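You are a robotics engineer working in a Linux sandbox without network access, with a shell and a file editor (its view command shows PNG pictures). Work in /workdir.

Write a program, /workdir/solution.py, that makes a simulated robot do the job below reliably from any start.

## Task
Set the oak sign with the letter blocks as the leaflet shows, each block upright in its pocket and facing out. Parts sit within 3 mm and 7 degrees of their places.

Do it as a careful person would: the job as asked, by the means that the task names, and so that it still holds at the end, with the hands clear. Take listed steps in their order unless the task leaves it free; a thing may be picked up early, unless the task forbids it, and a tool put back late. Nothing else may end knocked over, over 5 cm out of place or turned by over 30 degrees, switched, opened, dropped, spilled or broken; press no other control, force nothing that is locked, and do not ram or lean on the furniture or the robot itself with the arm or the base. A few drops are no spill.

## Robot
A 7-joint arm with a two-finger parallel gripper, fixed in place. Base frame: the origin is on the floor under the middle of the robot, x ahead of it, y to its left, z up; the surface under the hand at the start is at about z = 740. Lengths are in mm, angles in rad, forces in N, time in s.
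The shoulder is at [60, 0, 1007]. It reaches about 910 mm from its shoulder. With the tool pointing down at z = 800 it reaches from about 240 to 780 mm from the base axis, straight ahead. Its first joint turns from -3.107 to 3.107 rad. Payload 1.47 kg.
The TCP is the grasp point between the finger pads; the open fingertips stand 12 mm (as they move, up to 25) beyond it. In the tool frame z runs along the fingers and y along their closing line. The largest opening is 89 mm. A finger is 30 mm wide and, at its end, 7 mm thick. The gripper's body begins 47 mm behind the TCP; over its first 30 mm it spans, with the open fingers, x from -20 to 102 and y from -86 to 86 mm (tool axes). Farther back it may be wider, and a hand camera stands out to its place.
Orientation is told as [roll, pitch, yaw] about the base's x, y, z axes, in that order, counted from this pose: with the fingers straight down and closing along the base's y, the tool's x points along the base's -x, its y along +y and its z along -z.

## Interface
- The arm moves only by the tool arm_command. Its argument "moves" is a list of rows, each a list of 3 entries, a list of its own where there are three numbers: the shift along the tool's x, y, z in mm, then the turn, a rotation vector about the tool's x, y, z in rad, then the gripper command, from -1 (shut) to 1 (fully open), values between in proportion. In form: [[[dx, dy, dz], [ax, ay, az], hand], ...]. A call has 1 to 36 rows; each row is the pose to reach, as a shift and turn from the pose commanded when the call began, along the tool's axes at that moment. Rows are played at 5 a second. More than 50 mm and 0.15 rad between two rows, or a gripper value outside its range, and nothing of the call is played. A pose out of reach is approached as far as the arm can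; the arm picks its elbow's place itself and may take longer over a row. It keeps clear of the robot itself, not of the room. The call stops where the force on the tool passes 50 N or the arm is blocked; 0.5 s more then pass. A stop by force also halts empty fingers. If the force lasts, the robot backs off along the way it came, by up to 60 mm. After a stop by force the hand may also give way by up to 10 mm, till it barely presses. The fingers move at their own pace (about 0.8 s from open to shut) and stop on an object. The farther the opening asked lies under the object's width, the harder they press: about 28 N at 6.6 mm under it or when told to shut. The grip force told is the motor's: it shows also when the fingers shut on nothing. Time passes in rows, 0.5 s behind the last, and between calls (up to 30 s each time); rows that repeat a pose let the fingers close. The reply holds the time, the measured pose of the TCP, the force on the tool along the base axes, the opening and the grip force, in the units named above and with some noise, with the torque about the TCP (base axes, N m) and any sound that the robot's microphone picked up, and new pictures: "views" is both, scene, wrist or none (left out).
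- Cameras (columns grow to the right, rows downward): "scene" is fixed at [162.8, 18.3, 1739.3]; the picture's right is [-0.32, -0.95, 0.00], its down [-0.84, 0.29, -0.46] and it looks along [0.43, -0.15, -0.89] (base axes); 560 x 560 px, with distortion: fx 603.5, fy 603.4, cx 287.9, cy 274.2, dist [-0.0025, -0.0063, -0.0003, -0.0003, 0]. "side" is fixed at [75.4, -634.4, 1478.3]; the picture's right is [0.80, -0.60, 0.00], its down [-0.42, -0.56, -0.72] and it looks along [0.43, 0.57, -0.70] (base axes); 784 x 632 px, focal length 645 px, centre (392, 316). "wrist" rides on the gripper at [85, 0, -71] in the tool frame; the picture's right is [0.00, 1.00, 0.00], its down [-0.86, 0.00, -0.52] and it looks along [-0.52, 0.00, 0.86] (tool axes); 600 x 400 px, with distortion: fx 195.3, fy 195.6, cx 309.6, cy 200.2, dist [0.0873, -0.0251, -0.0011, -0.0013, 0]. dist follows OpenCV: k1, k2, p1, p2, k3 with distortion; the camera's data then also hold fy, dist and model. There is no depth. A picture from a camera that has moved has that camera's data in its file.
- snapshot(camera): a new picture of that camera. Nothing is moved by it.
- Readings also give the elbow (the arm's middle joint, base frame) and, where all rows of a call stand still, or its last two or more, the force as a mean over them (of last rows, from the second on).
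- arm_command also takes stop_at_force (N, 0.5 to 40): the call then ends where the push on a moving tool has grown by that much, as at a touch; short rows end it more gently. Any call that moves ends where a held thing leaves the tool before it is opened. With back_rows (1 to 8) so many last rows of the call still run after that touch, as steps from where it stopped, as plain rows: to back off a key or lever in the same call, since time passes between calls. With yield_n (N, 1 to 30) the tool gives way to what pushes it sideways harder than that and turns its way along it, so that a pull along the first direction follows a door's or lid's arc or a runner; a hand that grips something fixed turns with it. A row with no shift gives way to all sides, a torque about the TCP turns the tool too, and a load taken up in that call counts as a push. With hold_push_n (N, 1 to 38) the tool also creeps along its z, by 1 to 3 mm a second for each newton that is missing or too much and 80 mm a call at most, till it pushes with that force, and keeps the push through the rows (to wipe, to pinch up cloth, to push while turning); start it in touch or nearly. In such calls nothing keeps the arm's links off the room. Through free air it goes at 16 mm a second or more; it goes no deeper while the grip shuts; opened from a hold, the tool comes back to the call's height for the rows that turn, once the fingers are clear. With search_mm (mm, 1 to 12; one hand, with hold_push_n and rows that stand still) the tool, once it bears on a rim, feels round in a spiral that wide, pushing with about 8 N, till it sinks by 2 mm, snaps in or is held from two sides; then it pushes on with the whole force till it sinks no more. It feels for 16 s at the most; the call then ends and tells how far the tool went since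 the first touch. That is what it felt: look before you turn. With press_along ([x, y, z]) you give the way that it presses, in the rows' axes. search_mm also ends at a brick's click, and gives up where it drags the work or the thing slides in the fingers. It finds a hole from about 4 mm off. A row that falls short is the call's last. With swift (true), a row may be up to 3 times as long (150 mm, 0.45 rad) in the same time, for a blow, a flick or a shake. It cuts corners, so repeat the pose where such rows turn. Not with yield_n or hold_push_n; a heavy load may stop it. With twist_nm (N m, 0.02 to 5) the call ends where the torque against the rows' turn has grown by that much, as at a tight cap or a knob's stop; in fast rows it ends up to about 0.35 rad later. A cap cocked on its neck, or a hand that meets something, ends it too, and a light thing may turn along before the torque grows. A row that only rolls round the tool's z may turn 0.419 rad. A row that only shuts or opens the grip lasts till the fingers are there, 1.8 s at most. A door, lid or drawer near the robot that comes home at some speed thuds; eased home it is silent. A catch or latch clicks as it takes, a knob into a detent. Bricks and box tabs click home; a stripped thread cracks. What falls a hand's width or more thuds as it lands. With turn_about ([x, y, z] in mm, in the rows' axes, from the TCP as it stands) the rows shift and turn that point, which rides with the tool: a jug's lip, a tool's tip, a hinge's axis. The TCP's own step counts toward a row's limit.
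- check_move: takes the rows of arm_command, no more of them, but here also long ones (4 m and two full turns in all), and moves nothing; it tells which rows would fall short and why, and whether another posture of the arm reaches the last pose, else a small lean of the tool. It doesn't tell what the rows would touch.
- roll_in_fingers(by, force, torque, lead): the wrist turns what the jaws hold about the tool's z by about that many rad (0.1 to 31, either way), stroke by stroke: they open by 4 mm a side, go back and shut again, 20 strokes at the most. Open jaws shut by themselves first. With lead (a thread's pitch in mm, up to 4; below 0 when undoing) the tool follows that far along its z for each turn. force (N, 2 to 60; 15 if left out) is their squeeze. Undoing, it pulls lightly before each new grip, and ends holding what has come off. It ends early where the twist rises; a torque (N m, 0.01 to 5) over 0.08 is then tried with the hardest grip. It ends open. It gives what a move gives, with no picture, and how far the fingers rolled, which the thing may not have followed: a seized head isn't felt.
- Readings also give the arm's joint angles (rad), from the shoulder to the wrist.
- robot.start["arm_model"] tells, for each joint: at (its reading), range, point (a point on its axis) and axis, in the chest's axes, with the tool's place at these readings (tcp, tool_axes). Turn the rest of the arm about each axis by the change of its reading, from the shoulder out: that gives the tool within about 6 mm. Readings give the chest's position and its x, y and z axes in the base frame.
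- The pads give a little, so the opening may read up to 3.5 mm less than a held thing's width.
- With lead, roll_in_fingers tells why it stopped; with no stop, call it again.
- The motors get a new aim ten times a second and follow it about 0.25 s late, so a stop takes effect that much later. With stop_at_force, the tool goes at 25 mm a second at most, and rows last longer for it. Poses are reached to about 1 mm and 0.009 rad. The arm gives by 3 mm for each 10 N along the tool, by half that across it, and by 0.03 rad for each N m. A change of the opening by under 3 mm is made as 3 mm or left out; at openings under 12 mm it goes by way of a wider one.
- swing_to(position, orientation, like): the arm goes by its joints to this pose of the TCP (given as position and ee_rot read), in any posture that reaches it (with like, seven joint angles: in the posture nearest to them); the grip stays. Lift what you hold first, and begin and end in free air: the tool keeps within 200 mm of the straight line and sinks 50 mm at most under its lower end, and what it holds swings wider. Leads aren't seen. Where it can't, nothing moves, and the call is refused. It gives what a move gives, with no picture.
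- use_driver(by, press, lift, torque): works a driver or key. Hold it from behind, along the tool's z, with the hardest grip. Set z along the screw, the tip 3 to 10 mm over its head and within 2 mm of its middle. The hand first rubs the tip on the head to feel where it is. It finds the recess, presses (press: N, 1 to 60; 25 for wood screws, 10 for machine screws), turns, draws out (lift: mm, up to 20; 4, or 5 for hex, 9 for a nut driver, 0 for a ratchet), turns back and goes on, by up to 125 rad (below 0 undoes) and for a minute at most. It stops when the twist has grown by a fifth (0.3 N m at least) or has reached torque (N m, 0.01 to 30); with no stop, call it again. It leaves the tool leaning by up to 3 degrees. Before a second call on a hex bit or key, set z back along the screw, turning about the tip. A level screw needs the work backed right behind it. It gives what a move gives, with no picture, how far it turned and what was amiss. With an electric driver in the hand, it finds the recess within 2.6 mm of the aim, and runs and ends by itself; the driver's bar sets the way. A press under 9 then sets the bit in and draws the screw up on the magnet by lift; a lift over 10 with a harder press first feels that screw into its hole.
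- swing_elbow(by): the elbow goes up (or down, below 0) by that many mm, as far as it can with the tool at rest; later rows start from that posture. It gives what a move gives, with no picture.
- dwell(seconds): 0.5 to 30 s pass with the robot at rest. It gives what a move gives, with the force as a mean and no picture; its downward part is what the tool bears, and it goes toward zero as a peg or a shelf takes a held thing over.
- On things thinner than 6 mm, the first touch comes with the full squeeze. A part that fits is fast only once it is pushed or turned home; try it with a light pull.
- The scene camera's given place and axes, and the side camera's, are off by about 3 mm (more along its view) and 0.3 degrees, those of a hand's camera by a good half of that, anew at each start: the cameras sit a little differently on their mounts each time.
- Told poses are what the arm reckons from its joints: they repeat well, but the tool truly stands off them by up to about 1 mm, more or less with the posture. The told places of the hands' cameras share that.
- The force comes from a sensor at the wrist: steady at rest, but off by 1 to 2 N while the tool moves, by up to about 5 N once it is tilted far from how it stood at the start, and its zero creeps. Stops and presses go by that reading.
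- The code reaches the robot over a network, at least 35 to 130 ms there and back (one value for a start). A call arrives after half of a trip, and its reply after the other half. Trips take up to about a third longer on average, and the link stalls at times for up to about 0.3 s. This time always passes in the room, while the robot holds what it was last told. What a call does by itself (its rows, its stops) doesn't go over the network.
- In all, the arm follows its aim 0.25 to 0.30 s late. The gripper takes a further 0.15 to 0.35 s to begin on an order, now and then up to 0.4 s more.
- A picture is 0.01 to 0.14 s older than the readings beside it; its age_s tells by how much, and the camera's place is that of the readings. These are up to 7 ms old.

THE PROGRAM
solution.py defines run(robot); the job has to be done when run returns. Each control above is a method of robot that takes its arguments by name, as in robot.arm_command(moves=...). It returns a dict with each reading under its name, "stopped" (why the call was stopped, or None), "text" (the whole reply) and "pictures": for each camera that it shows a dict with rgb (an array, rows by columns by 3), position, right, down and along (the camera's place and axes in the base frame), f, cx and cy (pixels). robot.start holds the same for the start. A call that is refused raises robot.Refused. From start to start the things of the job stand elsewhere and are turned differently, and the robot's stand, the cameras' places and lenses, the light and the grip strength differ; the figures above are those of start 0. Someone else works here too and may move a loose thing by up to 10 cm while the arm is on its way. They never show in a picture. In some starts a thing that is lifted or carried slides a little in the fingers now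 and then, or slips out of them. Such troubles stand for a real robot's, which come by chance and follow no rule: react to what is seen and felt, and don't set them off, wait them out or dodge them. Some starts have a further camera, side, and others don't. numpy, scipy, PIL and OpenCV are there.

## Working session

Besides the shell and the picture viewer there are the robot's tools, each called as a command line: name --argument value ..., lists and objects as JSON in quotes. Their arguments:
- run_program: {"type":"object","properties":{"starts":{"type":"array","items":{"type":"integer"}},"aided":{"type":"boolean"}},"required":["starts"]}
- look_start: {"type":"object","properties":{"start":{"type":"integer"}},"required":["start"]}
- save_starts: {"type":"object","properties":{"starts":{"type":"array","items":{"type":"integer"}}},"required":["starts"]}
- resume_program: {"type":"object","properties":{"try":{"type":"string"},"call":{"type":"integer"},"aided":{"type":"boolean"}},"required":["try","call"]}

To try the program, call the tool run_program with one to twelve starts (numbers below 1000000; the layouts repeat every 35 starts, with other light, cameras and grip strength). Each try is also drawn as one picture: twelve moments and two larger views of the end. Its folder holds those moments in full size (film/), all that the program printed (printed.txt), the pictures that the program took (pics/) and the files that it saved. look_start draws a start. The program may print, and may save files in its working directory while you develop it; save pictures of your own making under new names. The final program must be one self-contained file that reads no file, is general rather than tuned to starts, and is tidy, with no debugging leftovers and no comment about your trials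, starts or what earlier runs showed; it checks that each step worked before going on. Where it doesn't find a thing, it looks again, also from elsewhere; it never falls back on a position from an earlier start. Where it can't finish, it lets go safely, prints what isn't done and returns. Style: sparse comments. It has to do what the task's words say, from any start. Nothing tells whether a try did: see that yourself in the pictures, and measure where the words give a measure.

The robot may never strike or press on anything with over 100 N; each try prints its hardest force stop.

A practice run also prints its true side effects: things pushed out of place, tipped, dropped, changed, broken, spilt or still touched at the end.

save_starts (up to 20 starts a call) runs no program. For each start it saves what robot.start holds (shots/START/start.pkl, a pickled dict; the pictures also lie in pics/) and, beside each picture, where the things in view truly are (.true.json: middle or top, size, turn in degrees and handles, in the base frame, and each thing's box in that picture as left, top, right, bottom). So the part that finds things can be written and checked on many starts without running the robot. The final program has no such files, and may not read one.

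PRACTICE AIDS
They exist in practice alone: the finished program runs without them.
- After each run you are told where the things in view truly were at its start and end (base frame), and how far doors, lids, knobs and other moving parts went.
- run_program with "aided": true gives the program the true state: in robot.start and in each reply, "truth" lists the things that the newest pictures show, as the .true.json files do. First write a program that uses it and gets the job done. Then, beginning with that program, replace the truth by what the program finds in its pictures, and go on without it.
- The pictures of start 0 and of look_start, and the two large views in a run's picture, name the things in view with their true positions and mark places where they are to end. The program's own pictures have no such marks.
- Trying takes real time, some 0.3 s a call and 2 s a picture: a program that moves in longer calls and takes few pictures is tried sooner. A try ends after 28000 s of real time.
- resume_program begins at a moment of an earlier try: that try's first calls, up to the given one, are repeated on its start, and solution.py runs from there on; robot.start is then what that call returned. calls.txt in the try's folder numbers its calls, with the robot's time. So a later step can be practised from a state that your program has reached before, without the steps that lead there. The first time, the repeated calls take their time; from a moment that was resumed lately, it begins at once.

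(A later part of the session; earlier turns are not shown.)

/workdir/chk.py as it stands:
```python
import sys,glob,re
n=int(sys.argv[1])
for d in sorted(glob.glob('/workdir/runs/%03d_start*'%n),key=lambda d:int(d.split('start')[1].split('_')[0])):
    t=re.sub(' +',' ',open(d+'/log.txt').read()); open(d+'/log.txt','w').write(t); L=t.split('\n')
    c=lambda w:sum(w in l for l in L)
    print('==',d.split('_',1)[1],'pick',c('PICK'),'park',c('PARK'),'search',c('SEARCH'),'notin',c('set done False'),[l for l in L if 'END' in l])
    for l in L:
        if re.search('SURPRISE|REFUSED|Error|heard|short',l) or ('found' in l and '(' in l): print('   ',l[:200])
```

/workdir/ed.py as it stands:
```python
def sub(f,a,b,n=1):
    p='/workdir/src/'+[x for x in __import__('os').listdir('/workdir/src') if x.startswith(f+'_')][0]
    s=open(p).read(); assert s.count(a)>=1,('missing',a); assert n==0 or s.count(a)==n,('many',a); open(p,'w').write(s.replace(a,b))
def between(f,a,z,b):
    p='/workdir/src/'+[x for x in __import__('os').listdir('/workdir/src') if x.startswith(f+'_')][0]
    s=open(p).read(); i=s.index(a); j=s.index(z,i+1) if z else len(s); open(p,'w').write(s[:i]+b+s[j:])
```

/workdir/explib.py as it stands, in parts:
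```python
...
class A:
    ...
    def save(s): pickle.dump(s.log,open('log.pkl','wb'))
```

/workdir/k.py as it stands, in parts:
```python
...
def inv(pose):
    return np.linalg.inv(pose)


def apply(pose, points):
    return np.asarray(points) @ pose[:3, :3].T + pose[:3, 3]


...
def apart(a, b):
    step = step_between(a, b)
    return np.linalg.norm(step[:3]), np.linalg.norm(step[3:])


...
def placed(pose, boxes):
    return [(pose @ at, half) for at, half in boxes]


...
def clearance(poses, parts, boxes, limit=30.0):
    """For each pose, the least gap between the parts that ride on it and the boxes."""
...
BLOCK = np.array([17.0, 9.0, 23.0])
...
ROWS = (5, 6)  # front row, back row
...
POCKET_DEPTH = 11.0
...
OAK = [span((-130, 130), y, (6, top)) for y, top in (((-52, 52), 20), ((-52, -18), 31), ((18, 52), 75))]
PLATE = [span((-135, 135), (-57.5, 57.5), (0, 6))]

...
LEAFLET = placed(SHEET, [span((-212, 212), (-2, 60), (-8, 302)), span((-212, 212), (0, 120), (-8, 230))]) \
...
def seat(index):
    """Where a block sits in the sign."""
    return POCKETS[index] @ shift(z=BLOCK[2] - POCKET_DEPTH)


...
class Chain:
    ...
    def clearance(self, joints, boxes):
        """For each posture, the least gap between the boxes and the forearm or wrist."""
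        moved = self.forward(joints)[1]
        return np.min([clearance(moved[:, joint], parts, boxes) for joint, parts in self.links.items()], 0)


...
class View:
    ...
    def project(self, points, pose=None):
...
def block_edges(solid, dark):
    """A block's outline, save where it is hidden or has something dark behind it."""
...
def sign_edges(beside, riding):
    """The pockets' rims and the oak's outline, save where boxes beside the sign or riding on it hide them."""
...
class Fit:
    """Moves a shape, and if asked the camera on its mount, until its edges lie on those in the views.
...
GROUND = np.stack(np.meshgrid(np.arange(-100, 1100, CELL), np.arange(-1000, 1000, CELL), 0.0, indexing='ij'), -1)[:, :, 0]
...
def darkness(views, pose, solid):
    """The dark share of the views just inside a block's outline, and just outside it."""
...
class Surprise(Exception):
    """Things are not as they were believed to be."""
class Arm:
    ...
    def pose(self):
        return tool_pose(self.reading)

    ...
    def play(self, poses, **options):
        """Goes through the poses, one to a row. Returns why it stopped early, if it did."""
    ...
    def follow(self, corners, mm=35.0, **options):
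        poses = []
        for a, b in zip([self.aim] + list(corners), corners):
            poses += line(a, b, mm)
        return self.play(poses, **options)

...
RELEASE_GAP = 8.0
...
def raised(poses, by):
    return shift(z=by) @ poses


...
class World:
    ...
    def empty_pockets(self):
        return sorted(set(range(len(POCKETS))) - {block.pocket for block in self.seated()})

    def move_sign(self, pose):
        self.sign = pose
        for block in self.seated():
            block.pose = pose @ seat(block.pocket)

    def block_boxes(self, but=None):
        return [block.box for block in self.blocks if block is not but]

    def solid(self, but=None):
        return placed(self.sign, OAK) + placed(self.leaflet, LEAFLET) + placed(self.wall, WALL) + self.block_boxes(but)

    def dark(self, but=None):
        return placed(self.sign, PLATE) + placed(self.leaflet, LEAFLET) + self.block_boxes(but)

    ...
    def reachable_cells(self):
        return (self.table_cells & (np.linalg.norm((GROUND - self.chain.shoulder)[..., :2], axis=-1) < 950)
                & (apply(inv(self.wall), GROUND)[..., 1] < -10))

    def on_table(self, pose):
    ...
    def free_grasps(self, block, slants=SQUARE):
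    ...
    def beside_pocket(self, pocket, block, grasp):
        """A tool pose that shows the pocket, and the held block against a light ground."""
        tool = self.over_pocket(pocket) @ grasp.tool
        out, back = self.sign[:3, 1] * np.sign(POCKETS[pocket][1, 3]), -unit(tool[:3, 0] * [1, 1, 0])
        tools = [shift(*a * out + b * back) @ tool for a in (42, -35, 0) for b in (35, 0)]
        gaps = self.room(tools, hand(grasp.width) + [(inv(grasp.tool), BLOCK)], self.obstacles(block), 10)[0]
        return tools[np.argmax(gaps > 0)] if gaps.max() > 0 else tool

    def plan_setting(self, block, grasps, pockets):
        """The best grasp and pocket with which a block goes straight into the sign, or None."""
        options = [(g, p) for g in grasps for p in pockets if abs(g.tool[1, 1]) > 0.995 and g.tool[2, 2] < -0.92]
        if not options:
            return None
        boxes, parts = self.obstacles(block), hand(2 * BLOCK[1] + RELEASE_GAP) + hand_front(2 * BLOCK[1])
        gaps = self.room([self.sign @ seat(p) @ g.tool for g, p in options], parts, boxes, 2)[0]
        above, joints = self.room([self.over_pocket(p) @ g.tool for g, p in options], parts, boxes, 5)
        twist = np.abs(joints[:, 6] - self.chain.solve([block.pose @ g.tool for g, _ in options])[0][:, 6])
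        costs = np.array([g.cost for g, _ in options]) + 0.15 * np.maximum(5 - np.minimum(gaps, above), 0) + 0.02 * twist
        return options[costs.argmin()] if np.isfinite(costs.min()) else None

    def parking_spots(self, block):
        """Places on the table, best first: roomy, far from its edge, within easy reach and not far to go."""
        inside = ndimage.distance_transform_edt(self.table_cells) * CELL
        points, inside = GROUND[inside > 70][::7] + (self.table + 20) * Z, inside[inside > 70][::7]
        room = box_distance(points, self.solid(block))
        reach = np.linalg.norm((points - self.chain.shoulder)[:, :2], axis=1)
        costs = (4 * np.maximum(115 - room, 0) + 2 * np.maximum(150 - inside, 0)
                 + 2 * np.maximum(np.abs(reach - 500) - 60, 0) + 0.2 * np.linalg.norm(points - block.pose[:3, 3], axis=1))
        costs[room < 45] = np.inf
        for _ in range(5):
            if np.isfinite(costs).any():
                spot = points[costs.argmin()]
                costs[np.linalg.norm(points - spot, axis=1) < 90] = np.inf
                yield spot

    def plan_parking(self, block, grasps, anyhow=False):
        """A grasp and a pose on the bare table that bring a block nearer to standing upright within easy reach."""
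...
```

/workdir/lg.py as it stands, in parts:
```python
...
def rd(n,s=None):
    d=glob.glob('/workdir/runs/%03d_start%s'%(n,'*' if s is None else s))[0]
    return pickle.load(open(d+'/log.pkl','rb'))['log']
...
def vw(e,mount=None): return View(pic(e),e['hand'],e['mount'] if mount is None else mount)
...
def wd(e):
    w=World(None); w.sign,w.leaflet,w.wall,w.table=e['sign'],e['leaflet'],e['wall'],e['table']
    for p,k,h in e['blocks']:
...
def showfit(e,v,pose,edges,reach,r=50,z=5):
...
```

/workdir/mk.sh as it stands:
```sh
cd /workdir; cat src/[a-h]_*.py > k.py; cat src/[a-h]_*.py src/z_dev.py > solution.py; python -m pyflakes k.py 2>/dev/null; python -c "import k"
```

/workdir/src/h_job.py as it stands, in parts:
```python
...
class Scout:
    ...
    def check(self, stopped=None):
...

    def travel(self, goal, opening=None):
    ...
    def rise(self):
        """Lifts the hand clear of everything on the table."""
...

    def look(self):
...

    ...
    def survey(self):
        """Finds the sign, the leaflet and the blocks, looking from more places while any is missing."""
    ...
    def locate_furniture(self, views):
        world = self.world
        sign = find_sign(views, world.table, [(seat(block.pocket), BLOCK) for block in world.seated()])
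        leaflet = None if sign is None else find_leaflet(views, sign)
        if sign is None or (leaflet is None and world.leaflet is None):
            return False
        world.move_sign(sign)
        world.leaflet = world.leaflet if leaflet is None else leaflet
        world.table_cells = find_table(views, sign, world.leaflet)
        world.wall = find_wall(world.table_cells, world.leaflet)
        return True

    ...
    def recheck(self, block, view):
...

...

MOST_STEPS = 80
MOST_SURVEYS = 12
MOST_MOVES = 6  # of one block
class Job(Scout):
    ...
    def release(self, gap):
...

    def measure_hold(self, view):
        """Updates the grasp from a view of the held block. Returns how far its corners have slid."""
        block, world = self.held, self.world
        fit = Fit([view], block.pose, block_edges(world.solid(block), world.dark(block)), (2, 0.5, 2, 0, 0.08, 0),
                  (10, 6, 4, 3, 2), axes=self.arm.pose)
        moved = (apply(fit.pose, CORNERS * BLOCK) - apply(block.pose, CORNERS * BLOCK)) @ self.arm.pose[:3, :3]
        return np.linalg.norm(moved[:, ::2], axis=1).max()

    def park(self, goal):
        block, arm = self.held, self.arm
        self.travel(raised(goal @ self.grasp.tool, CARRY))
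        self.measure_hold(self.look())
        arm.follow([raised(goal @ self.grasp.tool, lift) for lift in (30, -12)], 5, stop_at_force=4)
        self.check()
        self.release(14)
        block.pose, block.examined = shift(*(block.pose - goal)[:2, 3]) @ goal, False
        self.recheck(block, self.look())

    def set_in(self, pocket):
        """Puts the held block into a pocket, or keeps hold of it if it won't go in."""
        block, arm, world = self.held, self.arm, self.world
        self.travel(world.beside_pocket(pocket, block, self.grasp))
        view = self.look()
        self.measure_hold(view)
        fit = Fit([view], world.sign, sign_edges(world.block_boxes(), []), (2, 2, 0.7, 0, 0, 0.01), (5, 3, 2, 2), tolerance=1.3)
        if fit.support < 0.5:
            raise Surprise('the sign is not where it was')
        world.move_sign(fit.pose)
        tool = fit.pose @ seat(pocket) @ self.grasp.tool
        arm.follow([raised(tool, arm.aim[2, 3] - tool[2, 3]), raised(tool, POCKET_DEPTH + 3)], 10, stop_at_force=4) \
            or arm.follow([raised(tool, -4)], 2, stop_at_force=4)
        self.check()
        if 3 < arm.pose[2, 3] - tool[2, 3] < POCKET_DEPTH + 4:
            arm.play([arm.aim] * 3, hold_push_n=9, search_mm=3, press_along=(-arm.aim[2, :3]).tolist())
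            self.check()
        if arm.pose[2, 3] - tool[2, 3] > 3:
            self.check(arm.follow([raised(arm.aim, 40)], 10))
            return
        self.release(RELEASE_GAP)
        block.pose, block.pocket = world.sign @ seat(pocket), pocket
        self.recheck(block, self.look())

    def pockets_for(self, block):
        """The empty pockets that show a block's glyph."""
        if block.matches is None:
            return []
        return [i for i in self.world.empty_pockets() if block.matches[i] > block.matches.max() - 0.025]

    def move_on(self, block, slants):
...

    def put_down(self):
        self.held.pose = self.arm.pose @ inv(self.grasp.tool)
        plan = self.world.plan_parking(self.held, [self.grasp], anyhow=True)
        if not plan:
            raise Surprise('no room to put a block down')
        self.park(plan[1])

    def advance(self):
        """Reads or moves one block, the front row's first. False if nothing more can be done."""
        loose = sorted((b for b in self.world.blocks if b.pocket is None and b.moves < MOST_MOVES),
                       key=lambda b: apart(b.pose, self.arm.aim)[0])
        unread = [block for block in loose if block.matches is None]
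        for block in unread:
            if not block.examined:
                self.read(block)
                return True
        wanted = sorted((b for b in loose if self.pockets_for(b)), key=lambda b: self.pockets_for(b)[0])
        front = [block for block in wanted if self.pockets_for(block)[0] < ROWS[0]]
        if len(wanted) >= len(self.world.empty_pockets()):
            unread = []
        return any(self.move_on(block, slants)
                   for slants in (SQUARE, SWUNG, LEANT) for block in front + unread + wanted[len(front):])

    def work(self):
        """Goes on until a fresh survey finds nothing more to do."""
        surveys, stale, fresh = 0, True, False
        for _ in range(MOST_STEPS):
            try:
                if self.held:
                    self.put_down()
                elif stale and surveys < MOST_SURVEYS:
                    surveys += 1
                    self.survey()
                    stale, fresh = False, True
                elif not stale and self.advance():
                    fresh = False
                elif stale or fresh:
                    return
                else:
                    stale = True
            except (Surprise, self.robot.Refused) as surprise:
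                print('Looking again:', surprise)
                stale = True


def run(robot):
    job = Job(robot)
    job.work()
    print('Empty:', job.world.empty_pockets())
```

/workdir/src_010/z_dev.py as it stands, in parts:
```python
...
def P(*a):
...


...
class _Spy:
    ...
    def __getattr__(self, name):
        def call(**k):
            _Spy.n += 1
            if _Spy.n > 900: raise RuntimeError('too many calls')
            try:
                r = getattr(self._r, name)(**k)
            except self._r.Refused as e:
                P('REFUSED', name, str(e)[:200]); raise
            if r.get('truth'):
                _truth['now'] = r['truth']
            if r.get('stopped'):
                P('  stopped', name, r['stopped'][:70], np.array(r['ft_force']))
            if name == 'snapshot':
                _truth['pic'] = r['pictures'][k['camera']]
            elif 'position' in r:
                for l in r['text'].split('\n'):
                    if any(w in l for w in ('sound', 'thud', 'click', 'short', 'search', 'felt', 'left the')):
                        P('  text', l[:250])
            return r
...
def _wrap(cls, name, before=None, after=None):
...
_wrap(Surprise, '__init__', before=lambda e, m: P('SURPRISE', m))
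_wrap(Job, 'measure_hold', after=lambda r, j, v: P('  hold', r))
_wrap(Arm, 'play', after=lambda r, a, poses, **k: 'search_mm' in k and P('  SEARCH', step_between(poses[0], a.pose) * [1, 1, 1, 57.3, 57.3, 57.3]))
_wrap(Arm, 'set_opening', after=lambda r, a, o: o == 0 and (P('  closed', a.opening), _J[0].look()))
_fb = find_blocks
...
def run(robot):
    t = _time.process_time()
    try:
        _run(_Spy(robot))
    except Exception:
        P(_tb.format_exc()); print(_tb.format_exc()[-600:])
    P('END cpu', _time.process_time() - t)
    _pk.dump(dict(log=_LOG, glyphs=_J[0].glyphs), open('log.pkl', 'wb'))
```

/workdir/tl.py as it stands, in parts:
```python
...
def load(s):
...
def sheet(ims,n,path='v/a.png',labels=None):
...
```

```bash
cd /workdir && python - <<'E'
from ed import *
sub('b','(-57.5, 57.5)','(-58.5, 56.5)')
sub('g','''        return (self.table_cells & (np.linalg.norm((GROUND - self.chain.shoulder)[..., :2], axis=-1) < 950)
                & (apply(inv(self.wall), GROUND)[..., 1] < -10))
''','''        return (ndimage.binary_erosion(self.table_cells, iterations=2)
                & (np.linalg.norm((GROUND - self.chain.shoulder)[..., :2], axis=-1) < 950)
                & (apply(inv(self.wall), GROUND)[..., 1] < -10))
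''')
sub('g','''        options = [(g, p) for g in grasps for p in pockets if''','''        pockets = [p for p in pockets if clearance([self.sign], [(seat(p), BLOCK)], self.block_boxes(block))[0] > 1]
        options = [(g, p) for g in grasps for p in pockets if''')
sub('g','''costs = (4 * np.maximum(115 - room, 0) + 2 * np.maximum(150 - inside, 0)
''','''costs = (4 * np.maximum(115 - room, 0) + np.maximum(room - 170, 0) + 2 * np.maximum(150 - inside, 0)
''')
between('h','    def measure_hold','    def park(','''    def measure_hold(self, view):
        """Corrects the grasp from a view of the held block, which may have slid in the fingers."""
        block, world = self.held, self.world
        fit = Fit([view], block.pose, block_edges(world.solid(block), world.dark(block)), (2, 0.5, 3, 0, 0.01, 0),
                  (12, 8, 5, 3, 2), axes=self.arm.pose)
        if fit.support > 0.75:
            block.pose, self.grasp = fit.pose, self.grasp._replace(tool=inv(fit.pose) @ self.arm.pose)

''')
between('h','    def set_in','    def pockets_for','''    def set_in(self, pocket):
        block, arm, world = self.held, self.arm, self.world
        self.travel(world.beside_pocket(pocket, block, self.grasp))
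        view = self.look()
        fit = Fit([view], world.sign, sign_edges(world.block_boxes(), []), (2, 2, 0.7, 0, 0, 0.01), (5, 3, 2, 2), tolerance=1.3)
        if fit.support < 0.5:
            raise Surprise('the sign is not where it was')
        world.move_sign(fit.pose)
        self.measure_hold(view)
        if not self.insert(world.sign @ seat(pocket) @ self.grasp.tool):
            self.check(arm.follow([raised(arm.aim, 40)], 10))
            raise Surprise('a block would not go into its pocket')
        self.release(RELEASE_GAP)
        block.pose, block.pocket = world.sign @ seat(pocket), pocket
        self.recheck(block, self.look())

    def insert(self, tool):
        """Lowers the held block by touch, feeling for the pocket if it meets the rim. Whether it went home."""
        arm = self.arm
        if not arm.follow([raised(tool, arm.aim[2, 3] - tool[2, 3]), raised(tool, POCKET_DEPTH + 3)], 10, stop_at_force=4):
            arm.follow([raised(tool, -4)], 2, stop_at_force=4)
        self.check()
        short, down = arm.pose[2, 3] - tool[2, 3], (-arm.aim[2, :3]).tolist()
        if 2 < short < POCKET_DEPTH + 9:
            feeling = {'search_mm': 3} if short > POCKET_DEPTH - 4 else {}
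            arm.play([arm.aim] * 3, hold_push_n=9, press_along=down, **feeling)
            self.check()
        return arm.pose[2, 3] - tool[2, 3] < POCKET_DEPTH / 2

''')
sub('h','''        world = self.world
        grasps = world.free_grasps(block, slants)
''','''        world = self.world
        for pocket in self.pockets_for(block):
            if np.all(np.less(apart(block.pose, world.sign @ seat(pocket)), (3, 0.12))):
                block.pose, block.pocket = world.sign @ seat(pocket), pocket
                return True
        grasps = world.free_grasps(block, slants)
''')
between('h','    def put_down','    def advance','''    def put_down(self):
        """Frees the hand: at a roomy place if there is a way to one, else right below."""
        self.held.pose = self.arm.pose @ inv(self.grasp.tool)
        try:
            plan = self.world.plan_parking(self.held, [self.grasp], anyhow=True)
            if plan:
                self.park(plan[1])
        finally:
            if self.held:
                self.arm.follow([raised(self.arm.aim, self.world.table - self.arm.aim[2, 3])], 5, stop_at_force=4)
                self.release(14)

''')
between('h','    def work(','','''    def work(self):
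        """Goes on until a fresh survey finds nothing more to do. Whether it ended with such a survey."""
        surveys, stale, fresh = 0, True, False
        for step in range(MOST_STEPS + 2):
            try:
                if self.held:
                    self.put_down()
                elif step >= MOST_STEPS or (stale and surveys == MOST_SURVEYS):
                    self.rise()
                    return False
                elif stale:
                    surveys += 1
                    self.survey()
                    stale, fresh = False, True
                elif self.advance():
                    fresh = False
                elif fresh:
                    return True
                else:
                    stale = True
            except (Surprise, self.robot.Refused) as surprise:
                print('Looking again:', surprise)
                stale = True
        return False


def run(robot):
    job = Job(robot)
    if not job.work():
        print('Not done: the last look at the sign.')
    for pocket in job.world.empty_pockets():
        row, place = ('front', pocket) if pocket < ROWS[0] else ('back', pocket - ROWS[0])
        print(f'Not done: pocket {place + 1} from the left in the {row} row lacks its block.')
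''')
sub('h','MOST_STEPS = 80\nMOST_SURVEYS = 12','MOST_STEPS = 120\nMOST_SURVEYS = 16')
sub('z',"""            if r.get('truth'):
""","""            if r.get('truth'):
                old = _truth.get('now', [])
                if len(old) == len(r['truth']) and not (_J and _J[0].held) and not _truth.get('held'):
                    for a, b in zip(old, r['truth']):
                        if np.linalg.norm(np.subtract(a['centre'], b['centre'])) > 5: P('MOVED', a['name'], a['centre'], b['centre'], b['yaw'] - a['yaw'])
                _truth['held'] = bool(_J and _J[0].held)
""")
sub('z',"_wrap(Job, 'measure_hold', after=lambda r, j, v: P('  hold', r))\n","")
sub('z',"'search_mm' in k and P('  SEARCH',","'hold_push_n' in k and P('  SEARCH' if 'search_mm' in k else '  PRESS',")
sub('z',"o == 0 and (P('  closed', a.opening), _J[0].look()))","o == 0 and P('  closed', a.opening))")
sub('z',"print(_tb.format_exc()[-600:])","print(_tb.format_exc()[-100:])")
sub('z',"_Spy.n > 900","_Spy.n > 1000")
sub('z',"if r.get('stopped'):\n                P('  stopped', name, r['stopped'][:70], np.array(r['ft_force']))","if r.get('stopped'):\n                P('  stopped', r['stopped'][:50], np.array(r['position']), np.array(r['ft_force']))")
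E
sh mk.sh; sed -i "s/'notin',c('set done False')/'press',c('PRESS')/; s/SURPRISE|REFUSED|Error|heard|short/SURPRISE|REFUSED|Error|MOVED|short/" chk.py; tail -30 src/h_job.py
```

```text
        for step in range(MOST_STEPS + 2):
            try:
                if self.held:
                    self.put_down()
                elif step >= MOST_STEPS or (stale and surveys == MOST_SURVEYS):
                    self.rise()
                    return False
                elif stale:
                    surveys += 1
                    self.survey()
                    stale, fresh = False, True
                elif self.advance():
                    fresh = False
                elif fresh:
                    return True
                else:
                    stale = True
            except (Surprise, self.robot.Refused) as surprise:
                print('Looking again:', surprise)
                stale = True
        return False


def run(robot):
    job = Job(robot)
    if not job.work():
        print('Not done: the last look at the sign.')
    for pocket in job.world.empty_pockets():
        row, place = ('front', pocket) if pocket < ROWS[0] else ('back', pocket - ROWS[0])
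        print(f'Not done: pocket {place + 1} from the left in the {row} row lacks its block.')
```

run_program --starts '[11,20,28,34,33,31,14,4]' --aided true

```text
start 11: the program ran to its end; ended at 1191 s after 635 calls; force stops 0; side effects: none; picture: runs/011_start11/film.png
truly, at the start (base frame, mm): oak sign base middle [426.0, 167.0, 777.0], turned -167.0 degrees; letter block middle [603.0, -96.0, 763.0], turned -87.0 degrees; letter block middle [579.0, 363.0, 763.0], turned -47.0 degrees; letter block middle [539.0, 463.0, 763.0], turned -80.0 degrees; letter block middle [587.0, -47.0, 763.0], turned -153.0 degrees; letter block middle [523.0, 579.0, 763.0], turned 52.0 degrees; letter block middle [670.0, -155.0, 763.0], turned -127.0 degrees; letter block middle [684.0, 443.0, 763.0], turned 125.0 degrees; letter block middle [454.0, -232.0, 763.0], turned 69.0 degrees; letter block middle [532.0, -29.0, 763.0], turned -60.0 degrees; letter block middle [476.0, -106.0, 763.0], turned 155.0 degrees; letter block middle [810.0, -118.0, 763.0], turned -21.0 degrees
truly, at the end (base frame, mm): oak sign base middle [426.0, 167.0, 777.0], turned -167.0 degrees; letter block middle [529.0, 154.0, 827.0], turned -167.0 degrees; letter block middle [490.0, 145.0, 827.0], turned -167.0 degrees; letter block middle [414.0, 128.0, 827.0], turned -167.0 degrees; letter block middle [452.0, 137.0, 827.0], turned -167.0 degrees; letter block middle [376.0, 118.0, 827.0], turned -167.0 degrees; letter block middle [339.0, 110.0, 827.0], turned -167.0 degrees; letter block middle [494.0, 218.0, 783.0], turned -167.0 degrees; letter block middle [456.0, 209.0, 783.0], turned -167.0 degrees; letter block middle [418.0, 201.0, 783.0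], turned -167.0 degrees; letter block middle [380.0, 192.0, 783.0], turned -167.0 degrees; letter block middle [342.0, 183.0, 783.0], turned -167.0 degrees
Looking again: a block slipped out of the fingers
Looking again: a block slipped out of the fingers

start 20: the program ran to its end; ended at 1282 s after 760 calls; force stops 0; side effects: none; picture: runs/011_start20/film.png
truly, at the start (base frame, mm): oak sign base middle [587.0, 10.0, 777.0], turned 18.0 degrees; letter block middle [704.0, -221.0, 763.0], turned 20.0 degrees; letter block middle [597.0, 462.0, 763.0], turned -79.0 degrees; letter block middle [711.0, 175.0, 763.0], turned 38.0 degrees; letter block middle [644.0, -322.0, 763.0], turned 62.0 degrees; letter block middle [830.0, 305.0, 763.0], turned 83.0 degrees; letter block middle [739.0, -120.0, 763.0], turned -77.0 degrees; letter block middle [771.0, 102.0, 763.0], turned -21.0 degrees; letter block middle [645.0, -420.0, 763.0], turned 54.0 degrees; letter block middle [662.0, 307.0, 763.0], turned -158.0 degrees; letter block middle [596.0, -172.0, 763.0], turned -119.0 degrees; letter block middle [836.0, -290.0, 763.0], turned 140.0 degrees
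truly, at the end (base frame, mm): oak sign base middle [531.0, 82.0, 777.0], turned 19.0 degrees; letter block middle [427.0, 83.0, 827.0], turned 19.0 degrees; letter block middle [463.0, 96.0, 827.0], turned 20.0 degrees; letter block middle [500.0, 110.0, 827.0], turned 20.0 degrees; letter block middle [537.0, 123.0, 827.0], turned 19.0 degrees; letter block middle [574.0, 136.0, 827.0], turned 20.0 degrees; letter block middle [611.0, 149.0, 827.0], turned 19.0 degrees; letter block middle [469.0, 24.0, 783.0], turned 19.0 degrees; letter block middle [506.0, 37.0, 783.0], turned 20.0 degrees; letter block middle [541.0, 50.0, 783.0], turned 19.0 degrees; letter block middle [579.0, 63.0, 783.0], turned 20.0 degrees; letter block middle [616.0, 76.0, 783.0], turned 19.0 degrees
Looking again: the sign is not where it was
Looking again: a block slipped out of the fingers
Looking again: a block slipped out of the fingers
Looking again: a block slipped out of the fingers
Looking again: a block slipped out of the fingers

start 28: the program ran to its end; ended at 761 s after 423 calls; force stops 0; side effects: none; picture: runs/011_start28/film.png
truly, at the start (base frame, mm): oak sign base middle [675.0, 48.0, 777.0], turned -81.0 degrees; letter block middle [710.0, -170.0, 763.0], turned -171.0 degrees; letter block middle [455.0, 254.0, 763.0], turned 129.0 degrees; letter block middle [563.0, 79.0, 763.0], turned -94.0 degrees; letter block middle [534.0, -67.0, 763.0], turned 111.0 degrees; letter block middle [627.0, 330.0, 763.0], turned -176.0 degrees; letter block middle [682.0, -289.0, 763.0], turned 135.0 degrees; letter block middle [730.0, 233.0, 763.0], turned -49.0 degrees; letter block middle [657.0, -227.0, 763.0], turned -48.0 degrees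; letter block middle [651.0, 226.0, 763.0], turned -77.0 degrees; letter block middle [733.0, -323.0, 763.0], turned -102.0 degrees; letter block middle [830.0, -397.0, 763.0], turned 77.0 degrees
truly, at the end (base frame, mm): oak sign base middle [673.0, 47.0, 777.0], turned -80.0 degrees; letter block middle [692.0, 150.0, 827.0], turned -80.0 degrees; letter block middle [698.0, 111.0, 827.0], turned -80.0 degrees; letter block middle [706.0, 73.0, 827.0], turned -80.0 degrees; letter block middle [712.0, 34.0, 827.0], turned -80.0 degrees; letter block middle [719.0, -4.0, 827.0], turned -80.0 degrees; letter block middle [726.0, -42.0, 827.0], turned -80.0 degrees; letter block middle [627.0, 118.0, 783.0], turned -80.0 degrees; letter block middle [633.0, 80.0, 783.0], turned -79.0 degrees; letter block middle [640.0, 42.0, 783.0], turned -80.0 degrees; letter block middle [647.0, 3.0, 783.0], turned -80.0 degrees; letter block middle [653.0, -36.0, 783.0], turned -80.0 degrees

start 34: the program ran to its end; ended at 838 s after 469 calls; force stops 0; side effects: none; picture: runs/011_start34/film.png
truly, at the start (base frame, mm): oak sign base middle [519.0, 30.0, 777.0], turned -4.0 degrees; letter block middle [525.0, -327.0, 763.0], turned 3.0 degrees; letter block middle [722.0, 55.0, 763.0], turned -9.0 degrees; letter block middle [571.0, 189.0, 763.0], turned 123.0 degrees; letter block middle [603.0, -345.0, 763.0], turned 140.0 degrees; letter block middle [716.0, 336.0, 763.0], turned -104.0 degrees; letter block middle [614.0, -132.0, 763.0], turned -94.0 degrees; letter block middle [436.0, 157.0, 763.0], turned -60.0 degrees; letter block middle [426.0, -139.0, 763.0], turned 125.0 degrees; letter block middle [658.0, 304.0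, 763.0], turned -171.0 degrees; letter block middle [724.0, -4.0, 763.0], turned -16.0 degrees; letter block middle [813.0, -280.0, 763.0], turned -103.0 degrees
truly, at the end (base frame, mm): oak sign base middle [518.0, 30.0, 777.0], turned -4.0 degrees; letter block middle [423.0, 72.0, 827.0], turned -4.0 degrees; letter block middle [463.0, 70.0, 827.0], turned -4.0 degrees; letter block middle [541.0, 64.0, 827.0], turned -4.0 degrees; letter block middle [501.0, 67.0, 827.0], turned -4.0 degrees; letter block middle [579.0, 61.0, 827.0], turned -4.0 degrees; letter block middle [618.0, 59.0, 827.0], turned -5.0 degrees; letter block middle [438.0, 1.0, 783.0], turned -4.0 degrees; letter block middle [477.0, -2.0, 783.0], turned -4.0 degrees; letter block middle [516.0, -4.0, 783.0], turned -4.0 degrees; letter block middle [555.0, -7.0, 783.0], turned -4.0 degrees; letter block middle [594.0, -9.0, 783.0], turned -4.0 degrees
Looking again: a block is not where it was

start 33: the program ran to its end; ended at 1311 s after 785 calls; force stops 0; side effects: none; picture: runs/011_start33/film.png
truly, at the start (base frame, mm): oak sign base middle [662.0, -120.0, 777.0], turned -97.0 degrees; letter block middle [460.0, -116.0, 763.0], turned 23.0 degrees; letter block middle [477.0, 84.0, 763.0], turned -27.0 degrees; letter block middle [720.0, 190.0, 763.0], turned -88.0 degrees; letter block middle [538.0, -404.0, 763.0], turned 122.0 degrees; letter block middle [853.0, 74.0, 763.0], turned 1.0 degrees; letter block middle [619.0, -383.0, 763.0], turned 14.0 degrees; letter block middle [843.0, 152.0, 763.0], turned -89.0 degrees; letter block middle [677.0, -300.0, 763.0], turned 79.0 degrees; letter block middle [460.0, 255.0, 763.0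], turned -7.0 degrees; letter block middle [761.0, -480.0, 763.0], turned 37.0 degrees; letter block middle [526.0, -207.0, 763.0], turned 26.0 degrees
truly, at the end (base frame, mm): oak sign base middle [662.0, -120.0, 777.0], turned -97.0 degrees; letter block middle [709.0, -27.0, 827.0], turned -97.0 degrees; letter block middle [704.0, -66.0, 827.0], turned -97.0 degrees; letter block middle [700.0, -105.0, 827.0], turned -97.0 degrees; letter block middle [695.0, -143.0, 827.0], turned -97.0 degrees; letter block middle [690.0, -182.0, 827.0], turned -97.0 degrees; letter block middle [685.0, -222.0, 827.0], turned -97.0 degrees; letter block middle [638.0, -38.0, 783.0], turned -97.0 degrees; letter block middle [632.0, -77.0, 783.0], turned -97.0 degrees; letter block middle [628.0, -115.0, 783.0], turned -97.0 degrees; letter block middle [623.0, -155.0, 783.0], turned -97.0 degrees; letter block middle [619.0, -193.0, 783.0], turned -97.0 degrees
Looking again: a block is not where it was
Looking again: a block is not where it was
Looking again: a block is not where it was
Looking again: a block is not where it was
Looking again: a block is not where it was
Looking again: a block is not where it was
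Looking again: a block is not where it was

start 31: the program ran to its end; ended at 1038 s after 590 calls; force stops 0; side effects: none; picture: runs/011_start31/film.png
truly, at the start (base frame, mm): oak sign base middle [548.0, 107.0, 777.0], turned -1.0 degrees; letter block middle [673.0, 214.0, 763.0], turned 24.0 degrees; letter block middle [773.0, 346.0, 763.0], turned 99.0 degrees; letter block middle [490.0, 231.0, 763.0], turned -43.0 degrees; letter block middle [613.0, -182.0, 763.0], turned -122.0 degrees; letter block middle [560.0, 298.0, 763.0], turned 104.0 degrees; letter block middle [666.0, -157.0, 763.0], turned 125.0 degrees; letter block middle [540.0, 410.0, 763.0], turned 177.0 degrees; letter block middle [533.0, -17.0, 763.0], turned 3.0 degrees; letter block middle [687.0, 327.0, 763.0], turned 103.0 degrees; letter block middle [748.0, 80.0, 763.0], turned -52.0 degrees; letter block middle [879.0, -166.0, 763.0], turned 165.0 degrees
truly, at the end (base frame, mm): oak sign base middle [548.0, 107.0, 777.0], turned -1.0 degrees; letter block middle [451.0, 144.0, 827.0], turned 0.0 degrees; letter block middle [489.0, 144.0, 827.0], turned 0.0 degrees; letter block middle [528.0, 143.0, 827.0], turned 0.0 degrees; letter block middle [568.0, 143.0, 827.0], turned 0.0 degrees; letter block middle [607.0, 143.0, 827.0], turned 0.0 degrees; letter block middle [646.0, 142.0, 827.0], turned 0.0 degrees; letter block middle [469.0, 74.0, 783.0], turned 0.0 degrees; letter block middle [509.0, 73.0, 783.0], turned 0.0 degrees; letter block middle [548.0, 73.0, 783.0], turned 0.0 degrees; letter block middle [587.0, 72.0, 783.0], turned -1.0 degrees; letter block middle [626.0, 72.0, 783.0], turned 0.0 degrees
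Looking again: a block slipped out of the fingers
Looking again: a block slipped out of the fingers

start 14: the program ran to its end; ended at 1029 s after 584 calls; force stops 0; side effects: none; picture: runs/011_start14/film.png
truly, at the start (base frame, mm): oak sign base middle [572.0, 3.0, 777.0], turned -4.0 degrees; letter block middle [538.0, -185.0, 763.0], turned -13.0 degrees; letter block middle [344.0, 299.0, 763.0], turned 156.0 degrees; letter block middle [541.0, 165.0, 763.0], turned 96.0 degrees; letter block middle [638.0, -252.0, 763.0], turned -103.0 degrees; letter block middle [449.0, 287.0, 763.0], turned -23.0 degrees; letter block middle [511.0, -345.0, 763.0], turned 67.0 degrees; letter block middle [701.0, 297.0, 763.0], turned 128.0 degrees; letter block middle [626.0, -138.0, 763.0], turned 169.0 degrees; letter block middle [598.0, 277.0, 763.0], turned -146.0 degrees; letter block middle [580.0, -227.0, 763.0], turned 164.0 degrees; letter block middle [596.0, -370.0, 763.0], turned -63.0 degrees
truly, at the end (base frame, mm): oak sign base middle [572.0, 3.0, 777.0], turned -4.0 degrees; letter block middle [478.0, 46.0, 827.0], turned -4.0 degrees; letter block middle [516.0, 43.0, 827.0], turned -4.0 degrees; letter block middle [594.0, 37.0, 827.0], turned -4.0 degrees; letter block middle [555.0, 40.0, 827.0], turned -4.0 degrees; letter block middle [633.0, 34.0, 827.0], turned -4.0 degrees; letter block middle [671.0, 31.0, 827.0], turned -4.0 degrees; letter block middle [491.0, -26.0, 783.0], turned -4.0 degrees; letter block middle [530.0, -29.0, 783.0], turned -4.0 degrees; letter block middle [569.0, -31.0, 783.0], turned -4.0 degrees; letter block middle [608.0, -34.0, 783.0], turned -5.0 degrees; letter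 block middle [647.0, -37.0, 783.0], turned -4.0 degrees
Looking again: a block slipped out of the fingers
Looking again: a block slipped out of the fingers

start 4: the program ran to its end; ended at 738 s after 420 calls; force stops 0; side effects: none; picture: runs/011_start4/film.png
truly, at the start (base frame, mm): oak sign base middle [611.0, 110.0, 777.0], turned -89.0 degrees; letter block middle [505.0, 129.0, 763.0], turned -81.0 degrees; letter block middle [713.0, 355.0, 763.0], turned 143.0 degrees; letter block middle [650.0, 377.0, 763.0], turned 29.0 degrees; letter block middle [660.0, -129.0, 763.0], turned 25.0 degrees; letter block middle [492.0, 236.0, 763.0], turned 118.0 degrees; letter block middle [484.0, -282.0, 763.0], turned 41.0 degrees; letter block middle [518.0, 447.0, 763.0], turned 58.0 degrees; letter block middle [472.0, -215.0, 763.0], turned -152.0 degrees; letter block middle [610.0, 302.0, 763.0], turned 153.0 degrees; letter block middle [619.0, -74.0, 763.0], turned -35.0 degrees; letter block middle [695.0, -62.0, 763.0], turned 36.0 degrees; leaflet middle [850.0, 35.0, 873.0], turned -95.0 degrees
truly, at the end (base frame, mm): oak sign base middle [611.0, 110.0, 777.0], turned -89.0 degrees; letter block middle [646.0, 208.0, 827.0], turned -89.0 degrees; letter block middle [646.0, 169.0, 827.0], turned -90.0 degrees; letter block middle [647.0, 90.0, 827.0], turned -89.0 degrees; letter block middle [647.0, 129.0, 827.0], turned -89.0 degrees; letter block middle [648.0, 52.0, 827.0], turned -89.0 degrees; letter block middle [648.0, 12.0, 827.0], turned -89.0 degrees; letter block middle [576.0, 187.0, 783.0], turned -90.0 degrees; letter block middle [576.0, 149.0, 783.0], turned -89.0 degrees; letter block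 middle [577.0, 110.0, 783.0], turned -90.0 degrees; letter block middle [577.0, 71.0, 783.0], turned -89.0 degrees; letter block middle [577.0, 32.0, 783.0], turned -90.0 degrees
```

```bash
cd /workdir; ls runs/011_start4 runs/011_start4/film | head -40 | tr '\n' ' '; python chk.py 11; grep -B3 SURPRISE runs/011_start33/log.txt | cut -c1-160 | head -30; grep -B3 SURPRISE runs/011_start34/log.txt | cut -c1-160; grep -B2 -A2 "MOVED oak" runs/011_start20/log.txt | cut -c1-160
```

```text
runs/011_start4: calls.txt film film.png log.pkl log.txt pics printed.txt solution.py  runs/011_start4/film: 00_0s.png 01_24s.png 02_59s.png 03_98s.png 04_133s.png 05_170s.png 06_229s.png 07_292s.png 08_364s.png 09_455s.png 10_599s.png 11_738s.png == start4 pick 12 park 1 search 0 press 0 [' 738 c420 END cpu 60.69']
     61 c42 found 0.99 0.97 0.97 0.97 0.95 0.94 0.93 0.92 0.89 0.87 0.85(517.7 446.6 762.8 y58.0 z1.00)
== start11 pick 17 park 4 search 2 press 2 ['1190 c635 END cpu 140.26']
     568 c287 SURPRISE a block slipped out of the fingers
     801 c419 SURPRISE a block slipped out of the fingers
     892 c476 found 0.58(332.4 62.2 762.5 y15.2 z1.00)
== start14 pick 17 park 4 search 4 press 0 ['1029 c584 END cpu 79.74']
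     354 c172 SURPRISE a block slipped out of the fingers
     605 c324 SURPRISE a block slipped out of the fingers
== start20 pick 20 park 7 search 1 press 3 ['1282 c760 END cpu 113.53']
     32 c19 MOVED oak sign base [587.0, 10.0, 777.0] [551.0, 56.0, 778.0] 1.00
     33 c20 MOVED oak sign base [551.0, 56.0, 778.0] [531.0, 82.0, 777.0] 0.00
     62 c42 found 0.99 0.99 0.98 0.98 0.98 0.98 0.97 0.97 0.94 0.93 0.75(662.9 307.0 763.1 y22.2 z1.00) 0.60(215.7 64.1 749.0 y-0.2 z0.00) 0.56(218.9 9.9 749.5 y-0.1 z0.00) 0.52(716.8 734.1 757.5 y-179.6 
     278 c147 SURPRISE the sign is not where it was
     389 c223 SURPRISE a block slipped out of the fingers
     429 c258 found 0.98(503.9 287.5 757.9 y153.4 z0.00)
     600 c345 SURPRISE a block slipped out of the fingers
     645 c381 found 0.99(744.5 -197.7 749.3 y84.4 z0.00)
     888 c519 SURPRISE a block slipped out of the fingers
    1055 c615 SURPRISE a block slipped out of the fingers
== start28 pick 13 park 2 search 2 press 0 [' 761 c423 END cpu 49.47']
     63 c42 found 0.98 0.97 0.97 0.96 0.95 0.94 0.93 0.93 0.89 0.88 0.78(626.8 331.3 763.2 y4.8 z1.00) 0.57(274.2 -4.0 756.2 y94.7 z0.00)
== start31 pick 17 park 5 search 3 press 1 ['1038 c590 END cpu 81.57']
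     59 c41 found 0.99 0.98 0.98 0.98 0.98 0.97 0.96 0.95 0.92 0.90 0.83(540.8 409.9 763.3 y-4.2 z1.00) 0.66(216.6 94.7 748.2 y-1.4 z0.00) 0.54(215.5 1.4 748.0 y179.1 z0.00)
     459 c244 SURPRISE a block slipped out of the fingers
     506 c281 found 0.98(511.9 493.9 757.1 y95.4 z0.00)
     844 c466 SURPRISE a block slipped out of the fingers
== start33 pick 21 park 3 search 1 press 0 ['1311 c785 END cpu 119.58']
     430 c244 SURPRISE a block is not where it was
     510 c294 SURPRISE a block is not where it was
     590 c344 SURPRISE a block is not where it was
     673 c394 SURPRISE a block is not where it was
     756 c444 SURPRISE a block is not where it was
     836 c494 SURPRISE a block is not where it was
     916 c544 SURPRISE a block is not where it was
== start34 pick 13 park 2 search 6 press 1 [' 838 c469 END cpu 74.62']
     424 c231 SURPRISE a block is not where it was
 416 c236 PICK ? (760.6 -479.7 763.4 y36.8 z1.00) w 34.00 48.00 cost 1.46 tilt 40.00 [ 0. 7.98 15.51]
 427 c242 fit confirm [50] sup 0.95 42 [ 0.26 0.48 0.4 0. 0. -0.01] ERR [-0.5 0.8 0.8] -0 t0
 430 c244 fit confirm [51] sup 0.88 26 [-0.08 0.14 -0.2 0. 0. -0.18] ERR [-0.6 0.9 0.6] -0 t0
 430 c244 SURPRISE a block is not where it was
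--
 494 c286 PICK ? (760.8 -479.8 763.2 y36.7 z1.00) w 34.00 48.00 cost 1.46 tilt 40.00 [-0. 7.98 15.51]
 507 c292 fit confirm [60] sup 1.00 42 [-0.02 0.41 0.44 0. 0. -0.09] ERR [-0.4 0.5 0.6] -0 t0
 510 c294 fit confirm [61] sup 0.96 26 [ 0.06 0.31 -0.15 0. 0. -0.04] ERR [-0.6 0.8 0.4] -0 t0
 510 c294 SURPRISE a block is not where it was
--
 575 c336 PICK ? (760.7 -479.7 763.2 y36.7 z1.00) w 34.00 48.00 cost 1.46 tilt 40.00 [ 0. 7.98 15.51]
 588 c342 fit confirm [70] sup 1.00 42 [ 0.31 0.35 0.42 0. 0. -0.2 ] ERR [-0.3 0.8 0.6] -0 t0
 590 c344 fit confirm [71] sup 0.92 26 [-0.01 0.19 -0.23 0. 0. -0.08] ERR [-0.4 0.9 0.3] -1 t0
 590 c344 SURPRISE a block is not where it was
--
 658 c386 PICK ? (760.7 -479.6 763.1 y36.8 z1.00) w 34.00 48.00 cost 1.46 tilt 40.00 [ 0. 7.98 15.51]
 670 c392 fit confirm [80] sup 1.00 42 [ 0.14 0.44 0.45 0. 0. -0.14] ERR [-0.5 0.8 0.5] -0 t0
 673 c394 fit confirm [81] sup 0.88 26 [ 0.15 -0.15 -0.13 0. 0. -0.36] ERR [-0.2 0.8 0.4] -1 t0
 673 c394 SURPRISE a block is not where it was
--
 739 c436 PICK ? (760.8 -479.8 763.0 y36.8 z1.00) w 34.00 48.00 cost 1.46 tilt 40.00 [-0. 7.98 15.51]
 753 c442 fit confirm [90] sup 0.88 42 [ 0.27 0.69 0.41 0. 0. -0.29] ERR [-0.4 0.9 0.4] -0 t0
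 756 c444 fit confirm [91] sup 0.96 23 [-0.01 -0.03 0. 0. 0. -0.05] ERR [-0.4 0.9 0.4] -1 t0
 756 c444 SURPRISE a block is not where it was
--
 821 c486 PICK ? (760.7 -479.5 763.1 y36.8 z1.00) w 34.00 48.00 cost 1.46 tilt 40.00 [ 0. 7.98 15.51]
 834 c492 fit confirm [100] sup 1.00 42 [-0.01 0.23 0.42 0. 0. -0.01] ERR [-0.5 0.6 0.5] -0 t0
 836 c494 fit confirm [101] sup 0.80 40 [ 0.06 -0.02 -0.02 0. 0. -0.25] ERR [-0.4 0.7 0.5] -0 t0
 836 c494 SURPRISE a block is not where it was
--
 417 c228 stopped stopped in row 16: the force on the tool changed b [ 479.6 -194.9 790.4] [-0.2 0.1 0.5]
 421 c228 release at (490.7 -199.9 763.4 y-114.9 z1.00) ERR [0.7 1.1 0.4] 0 t0 [-0.2 0.1 0.5]
 424 c231 fit confirm [46] sup 1.00 28 [ 0.18 -0.58 0.23 0. 0. 0.17] ERR [0.1 1.2 0.1] 0 t0
 424 c231 SURPRISE a block is not where it was
 20 c16 fit find_sign [4, 5, 6] sup 0.91 2493 [-1.95 -3.18 -0.08 0. 0. 2.05] ERR [ 2. 1.4 -37.1] 0 t0
 20 c16 fit find_sign [4, 5, 6] sup 0.37 2474 [ 2.77 -1.28 8.23 0. 0. 2. ] ERR [ -0. 5.5 -28.8] -180 t0
 32 c19 MOVED oak sign base [587.0, 10.0, 777.0] [551.0, 56.0, 778.0] 1.00
 33 c20 MOVED oak sign base [551.0, 56.0, 778.0] [531.0, 82.0, 777.0] 0.00
 55 c37 fit calibrate [8, 9, 10] sup 0.66 3710 [-1.62 0.63 0.66 0. 0. -0.08] ERR [ 56.3 -70.5 -36.4] -1 t0
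 55 c37 mount [-0.21 0.51 0.4 -0.13 -0.03 0.08] (587.3 11.5 740.6 y18.0 z1.00)
```

```bash
cd /workdir && cat > t19.py <<'E'
from lg import *
import sys,time
R=[]
for n,s in eval(sys.argv[1]):
    L=rd(n,s)
    for i,e in enumerate(L):
        if e['leaflet'] is None or e['tag'] in('sweep','<lambda>'): continue
        ts=[t for t in e['truth'] if 'oak' in t['name']]
        if not ts: continue
        w=wd(e); v=vw(e)
        f=Fit([v],w.sign,sign_edges(w.block_boxes()+placed(w.leaflet,LEAFLET),[]),(3,3,3,0,0,.02),(6,3,2),tolerance=1.3)
        R.append((n,s,i,np.linalg.norm(ts[0]['centre'][:2]-w.sign[:2,3]),f.support,f.samples,np.linalg.norm(v.eye-w.sign[:3,3]),np.linalg.norm((f.pose-w.sign)[:2,3])))
np.save(sys.argv[2],np.array(R))
E
OMP_NUM_THREADS=1 python t19.py "[(11,s) for s in (11,20,28,34,33,31,14,4)]" /tmp/a.npy & OMP_NUM_THREADS=1 python t19.py "[(10,s) for s in (1,4,7,8,9)]+[(9,0),(9,2),(9,3)]" /tmp/b.npy; wait; python - <<'E'
import numpy as np
np.set_printoptions(precision=2,suppress=True,linewidth=200)
a=np.r_[np.load('/tmp/a.npy'),np.load('/tmp/b.npy')]
ok=a[(a[:,3]<8)&(a[:,5]>100)]; print(len(a),len(ok)); print(ok[np.argsort(ok[:,4])[:10]]); print(ok[:,7].max())
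print(a[a[:,3]>8][:,2:])
E
cat > t11.py <<'E'
from lg import *
ims=[]
for s,i in ((33,51),(34,46)):
    e=rd(11,s)[i]; v=vw(e); w=wd(e)
    b=min(w.blocks,key=lambda b:np.linalg.norm((b.pose-e['tool'])[:2,3]))
    ims.append(showfit(e,v,b.pose,block_edges(w.solid(b),w.dark(b)),2,55,3))
    u=np.rint(v.project(b.pose[:3,3]))
    ims.append(cv2.resize(255*cv2.getRectSubPix(v.dark,(111,111),tuple(u)),None,fx=3,fy=3)); print(darkness([v],b.pose,w.solid(b)))
sheet(ims,4)
E
python t11.py
```

```text
1421 554
[[ 10.     8.   162.     1.14   0.23 172.   195.68   0.55]
 [ 10.     8.   144.     1.34   0.26 142.   228.     0.48]
 [ 10.     8.   143.     1.34   0.27 132.   227.36   1.83]
 [ 10.     8.   166.     1.14   0.3  238.   227.86   0.21]
 [ 10.     8.   165.     1.14   0.31 211.   228.28   0.74]
 [ 10.     8.   161.     1.14   0.37 187.   241.33   0.39]
 [ 11.    14.    58.     0.93   0.38 104.   425.38   1.18]
 [ 10.     1.    10.     0.94   0.39 273.   194.08   2.37]
 [ 10.     8.   141.     1.34   0.39 131.   227.52   1.2 ]
 [ 10.     7.    19.     1.     0.4  206.   636.09   1.07]]
12.501798987293308
[[  7.    91.36   0.28 338.   194.24   0.38]
 [  8.    91.36   0.39 294.   193.91   1.73]
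 [  9.    91.36   0.26 279.   194.     0.97]
 [ 10.    91.36   0.22 328.   193.56   0.86]
 [ 11.    90.19   0.     0.   269.53   0.  ]
 [ 12.    90.19   0.23  26.   174.71   1.21]
 [ 13.    90.19   0.     6.   179.8    0.  ]
 [ 14.    90.19   0.     0.   240.26   0.  ]
 [ 15.    90.19   0.48 210.   419.58   2.21]
 [ 16.    90.19   0.     0.   451.09   0.  ]
 [ 17.    90.19   0.     0.   346.91   0.  ]
 [ 18.    90.19   0.3   54.   188.82   1.44]
 [ 19.    90.19   0.     0.   171.45   0.  ]
 [ 20.    90.19   0.27 288.   366.37   7.88]
 [ 21.    90.19   0.29 282.   279.45   3.35]
 [ 22.    90.19   0.     0.   140.78   0.  ]
 [ 23.    90.19   0.     0.   253.7    0.  ]
 [ 24.    90.19   0.23 185.   411.39   2.52]
 [ 25.    90.19   0.     0.   338.5    0.  ]
 [ 26.    90.19   0.     0.   387.3    0.  ]
 [ 27.    90.19   0.23 135.   310.26   0.95]
 [ 28.    90.19   0.32  74.   288.71   0.59]
 [ 29.    90.19   0.28 206.   236.99   3.46]
 [ 30.    90.19   0.29  66.   277.95   2.53]
 [ 31.    90.19   0.22  63.   271.35   0.88]
 [  7.    57.21   0.25 264.   194.38   4.32]
 [  8.    57.21   0.18 296.   194.53   1.32]
 [  9.    57.21   0.15 342.   194.59   1.81]
 [ 10.    57.21   0.27 263.   194.79   4.12]
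 [ 11.    59.37   0.     0.   278.32   0.  ]
 [ 12.    59.37   0.33 383.   271.08  10.4 ]
 [ 13.    59.37   0.14 245.   214.42   3.42]
 [ 14.    59.37   0.11 122.   192.35   0.47]
 [ 15.    59.37   0.34 345.   258.47   9.48]
 [ 16.    59.37   0.22 344.   251.52   9.69]
 [ 17.    59.37   0.28 300.   292.37   2.23]
 [ 18.    59.37   0.12 112.   210.27   0.49]
 [ 19.    59.37   0.19  37.   143.27   1.99]
 [ 20.    59.37   0.21 318.   318.59   5.8 ]
 [ 21.    59.37   0.     0.   212.12   0.  ]
 [ 22.    59.37   0.     0.   212.34   0.  ]
 [ 23.    59.37   0.     0.   289.38   0.  ]
 [ 24.    59.37   0.19  48.   209.68   1.7 ]
 [ 25.    59.37   0.33 264.   310.05   5.65]
 [ 26.    59.37   0.     0.   194.39   0.  ]
 [ 27.    59.37   0.27 288.   376.38   4.57]
 [ 28.    59.37   0.32 204.   326.52   3.13]
 [ 29.    59.37   0.     0.   307.83   0.  ]
 [ 30.    59.37   0.     0.   392.06   0.  ]
 [ 31.    59.37   0.32 293.   496.04   0.34]
 [ 32.    59.37   0.25 129.   445.62   0.81]
 [ 33.    59.37   0.29  14.   429.27   1.4 ]
 [ 35.    59.37   0.26 178.   224.65   4.09]
 [ 36.    59.37   0.     0.   280.75   0.  ]
 [ 37.    59.37   0.     0.   274.77   0.  ]]
(np.float64(0.4707081052992079), np.float64(0.5180161279581842))
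(np.float64(0.4444444444444444), np.float64(0.13942375353404454))
```

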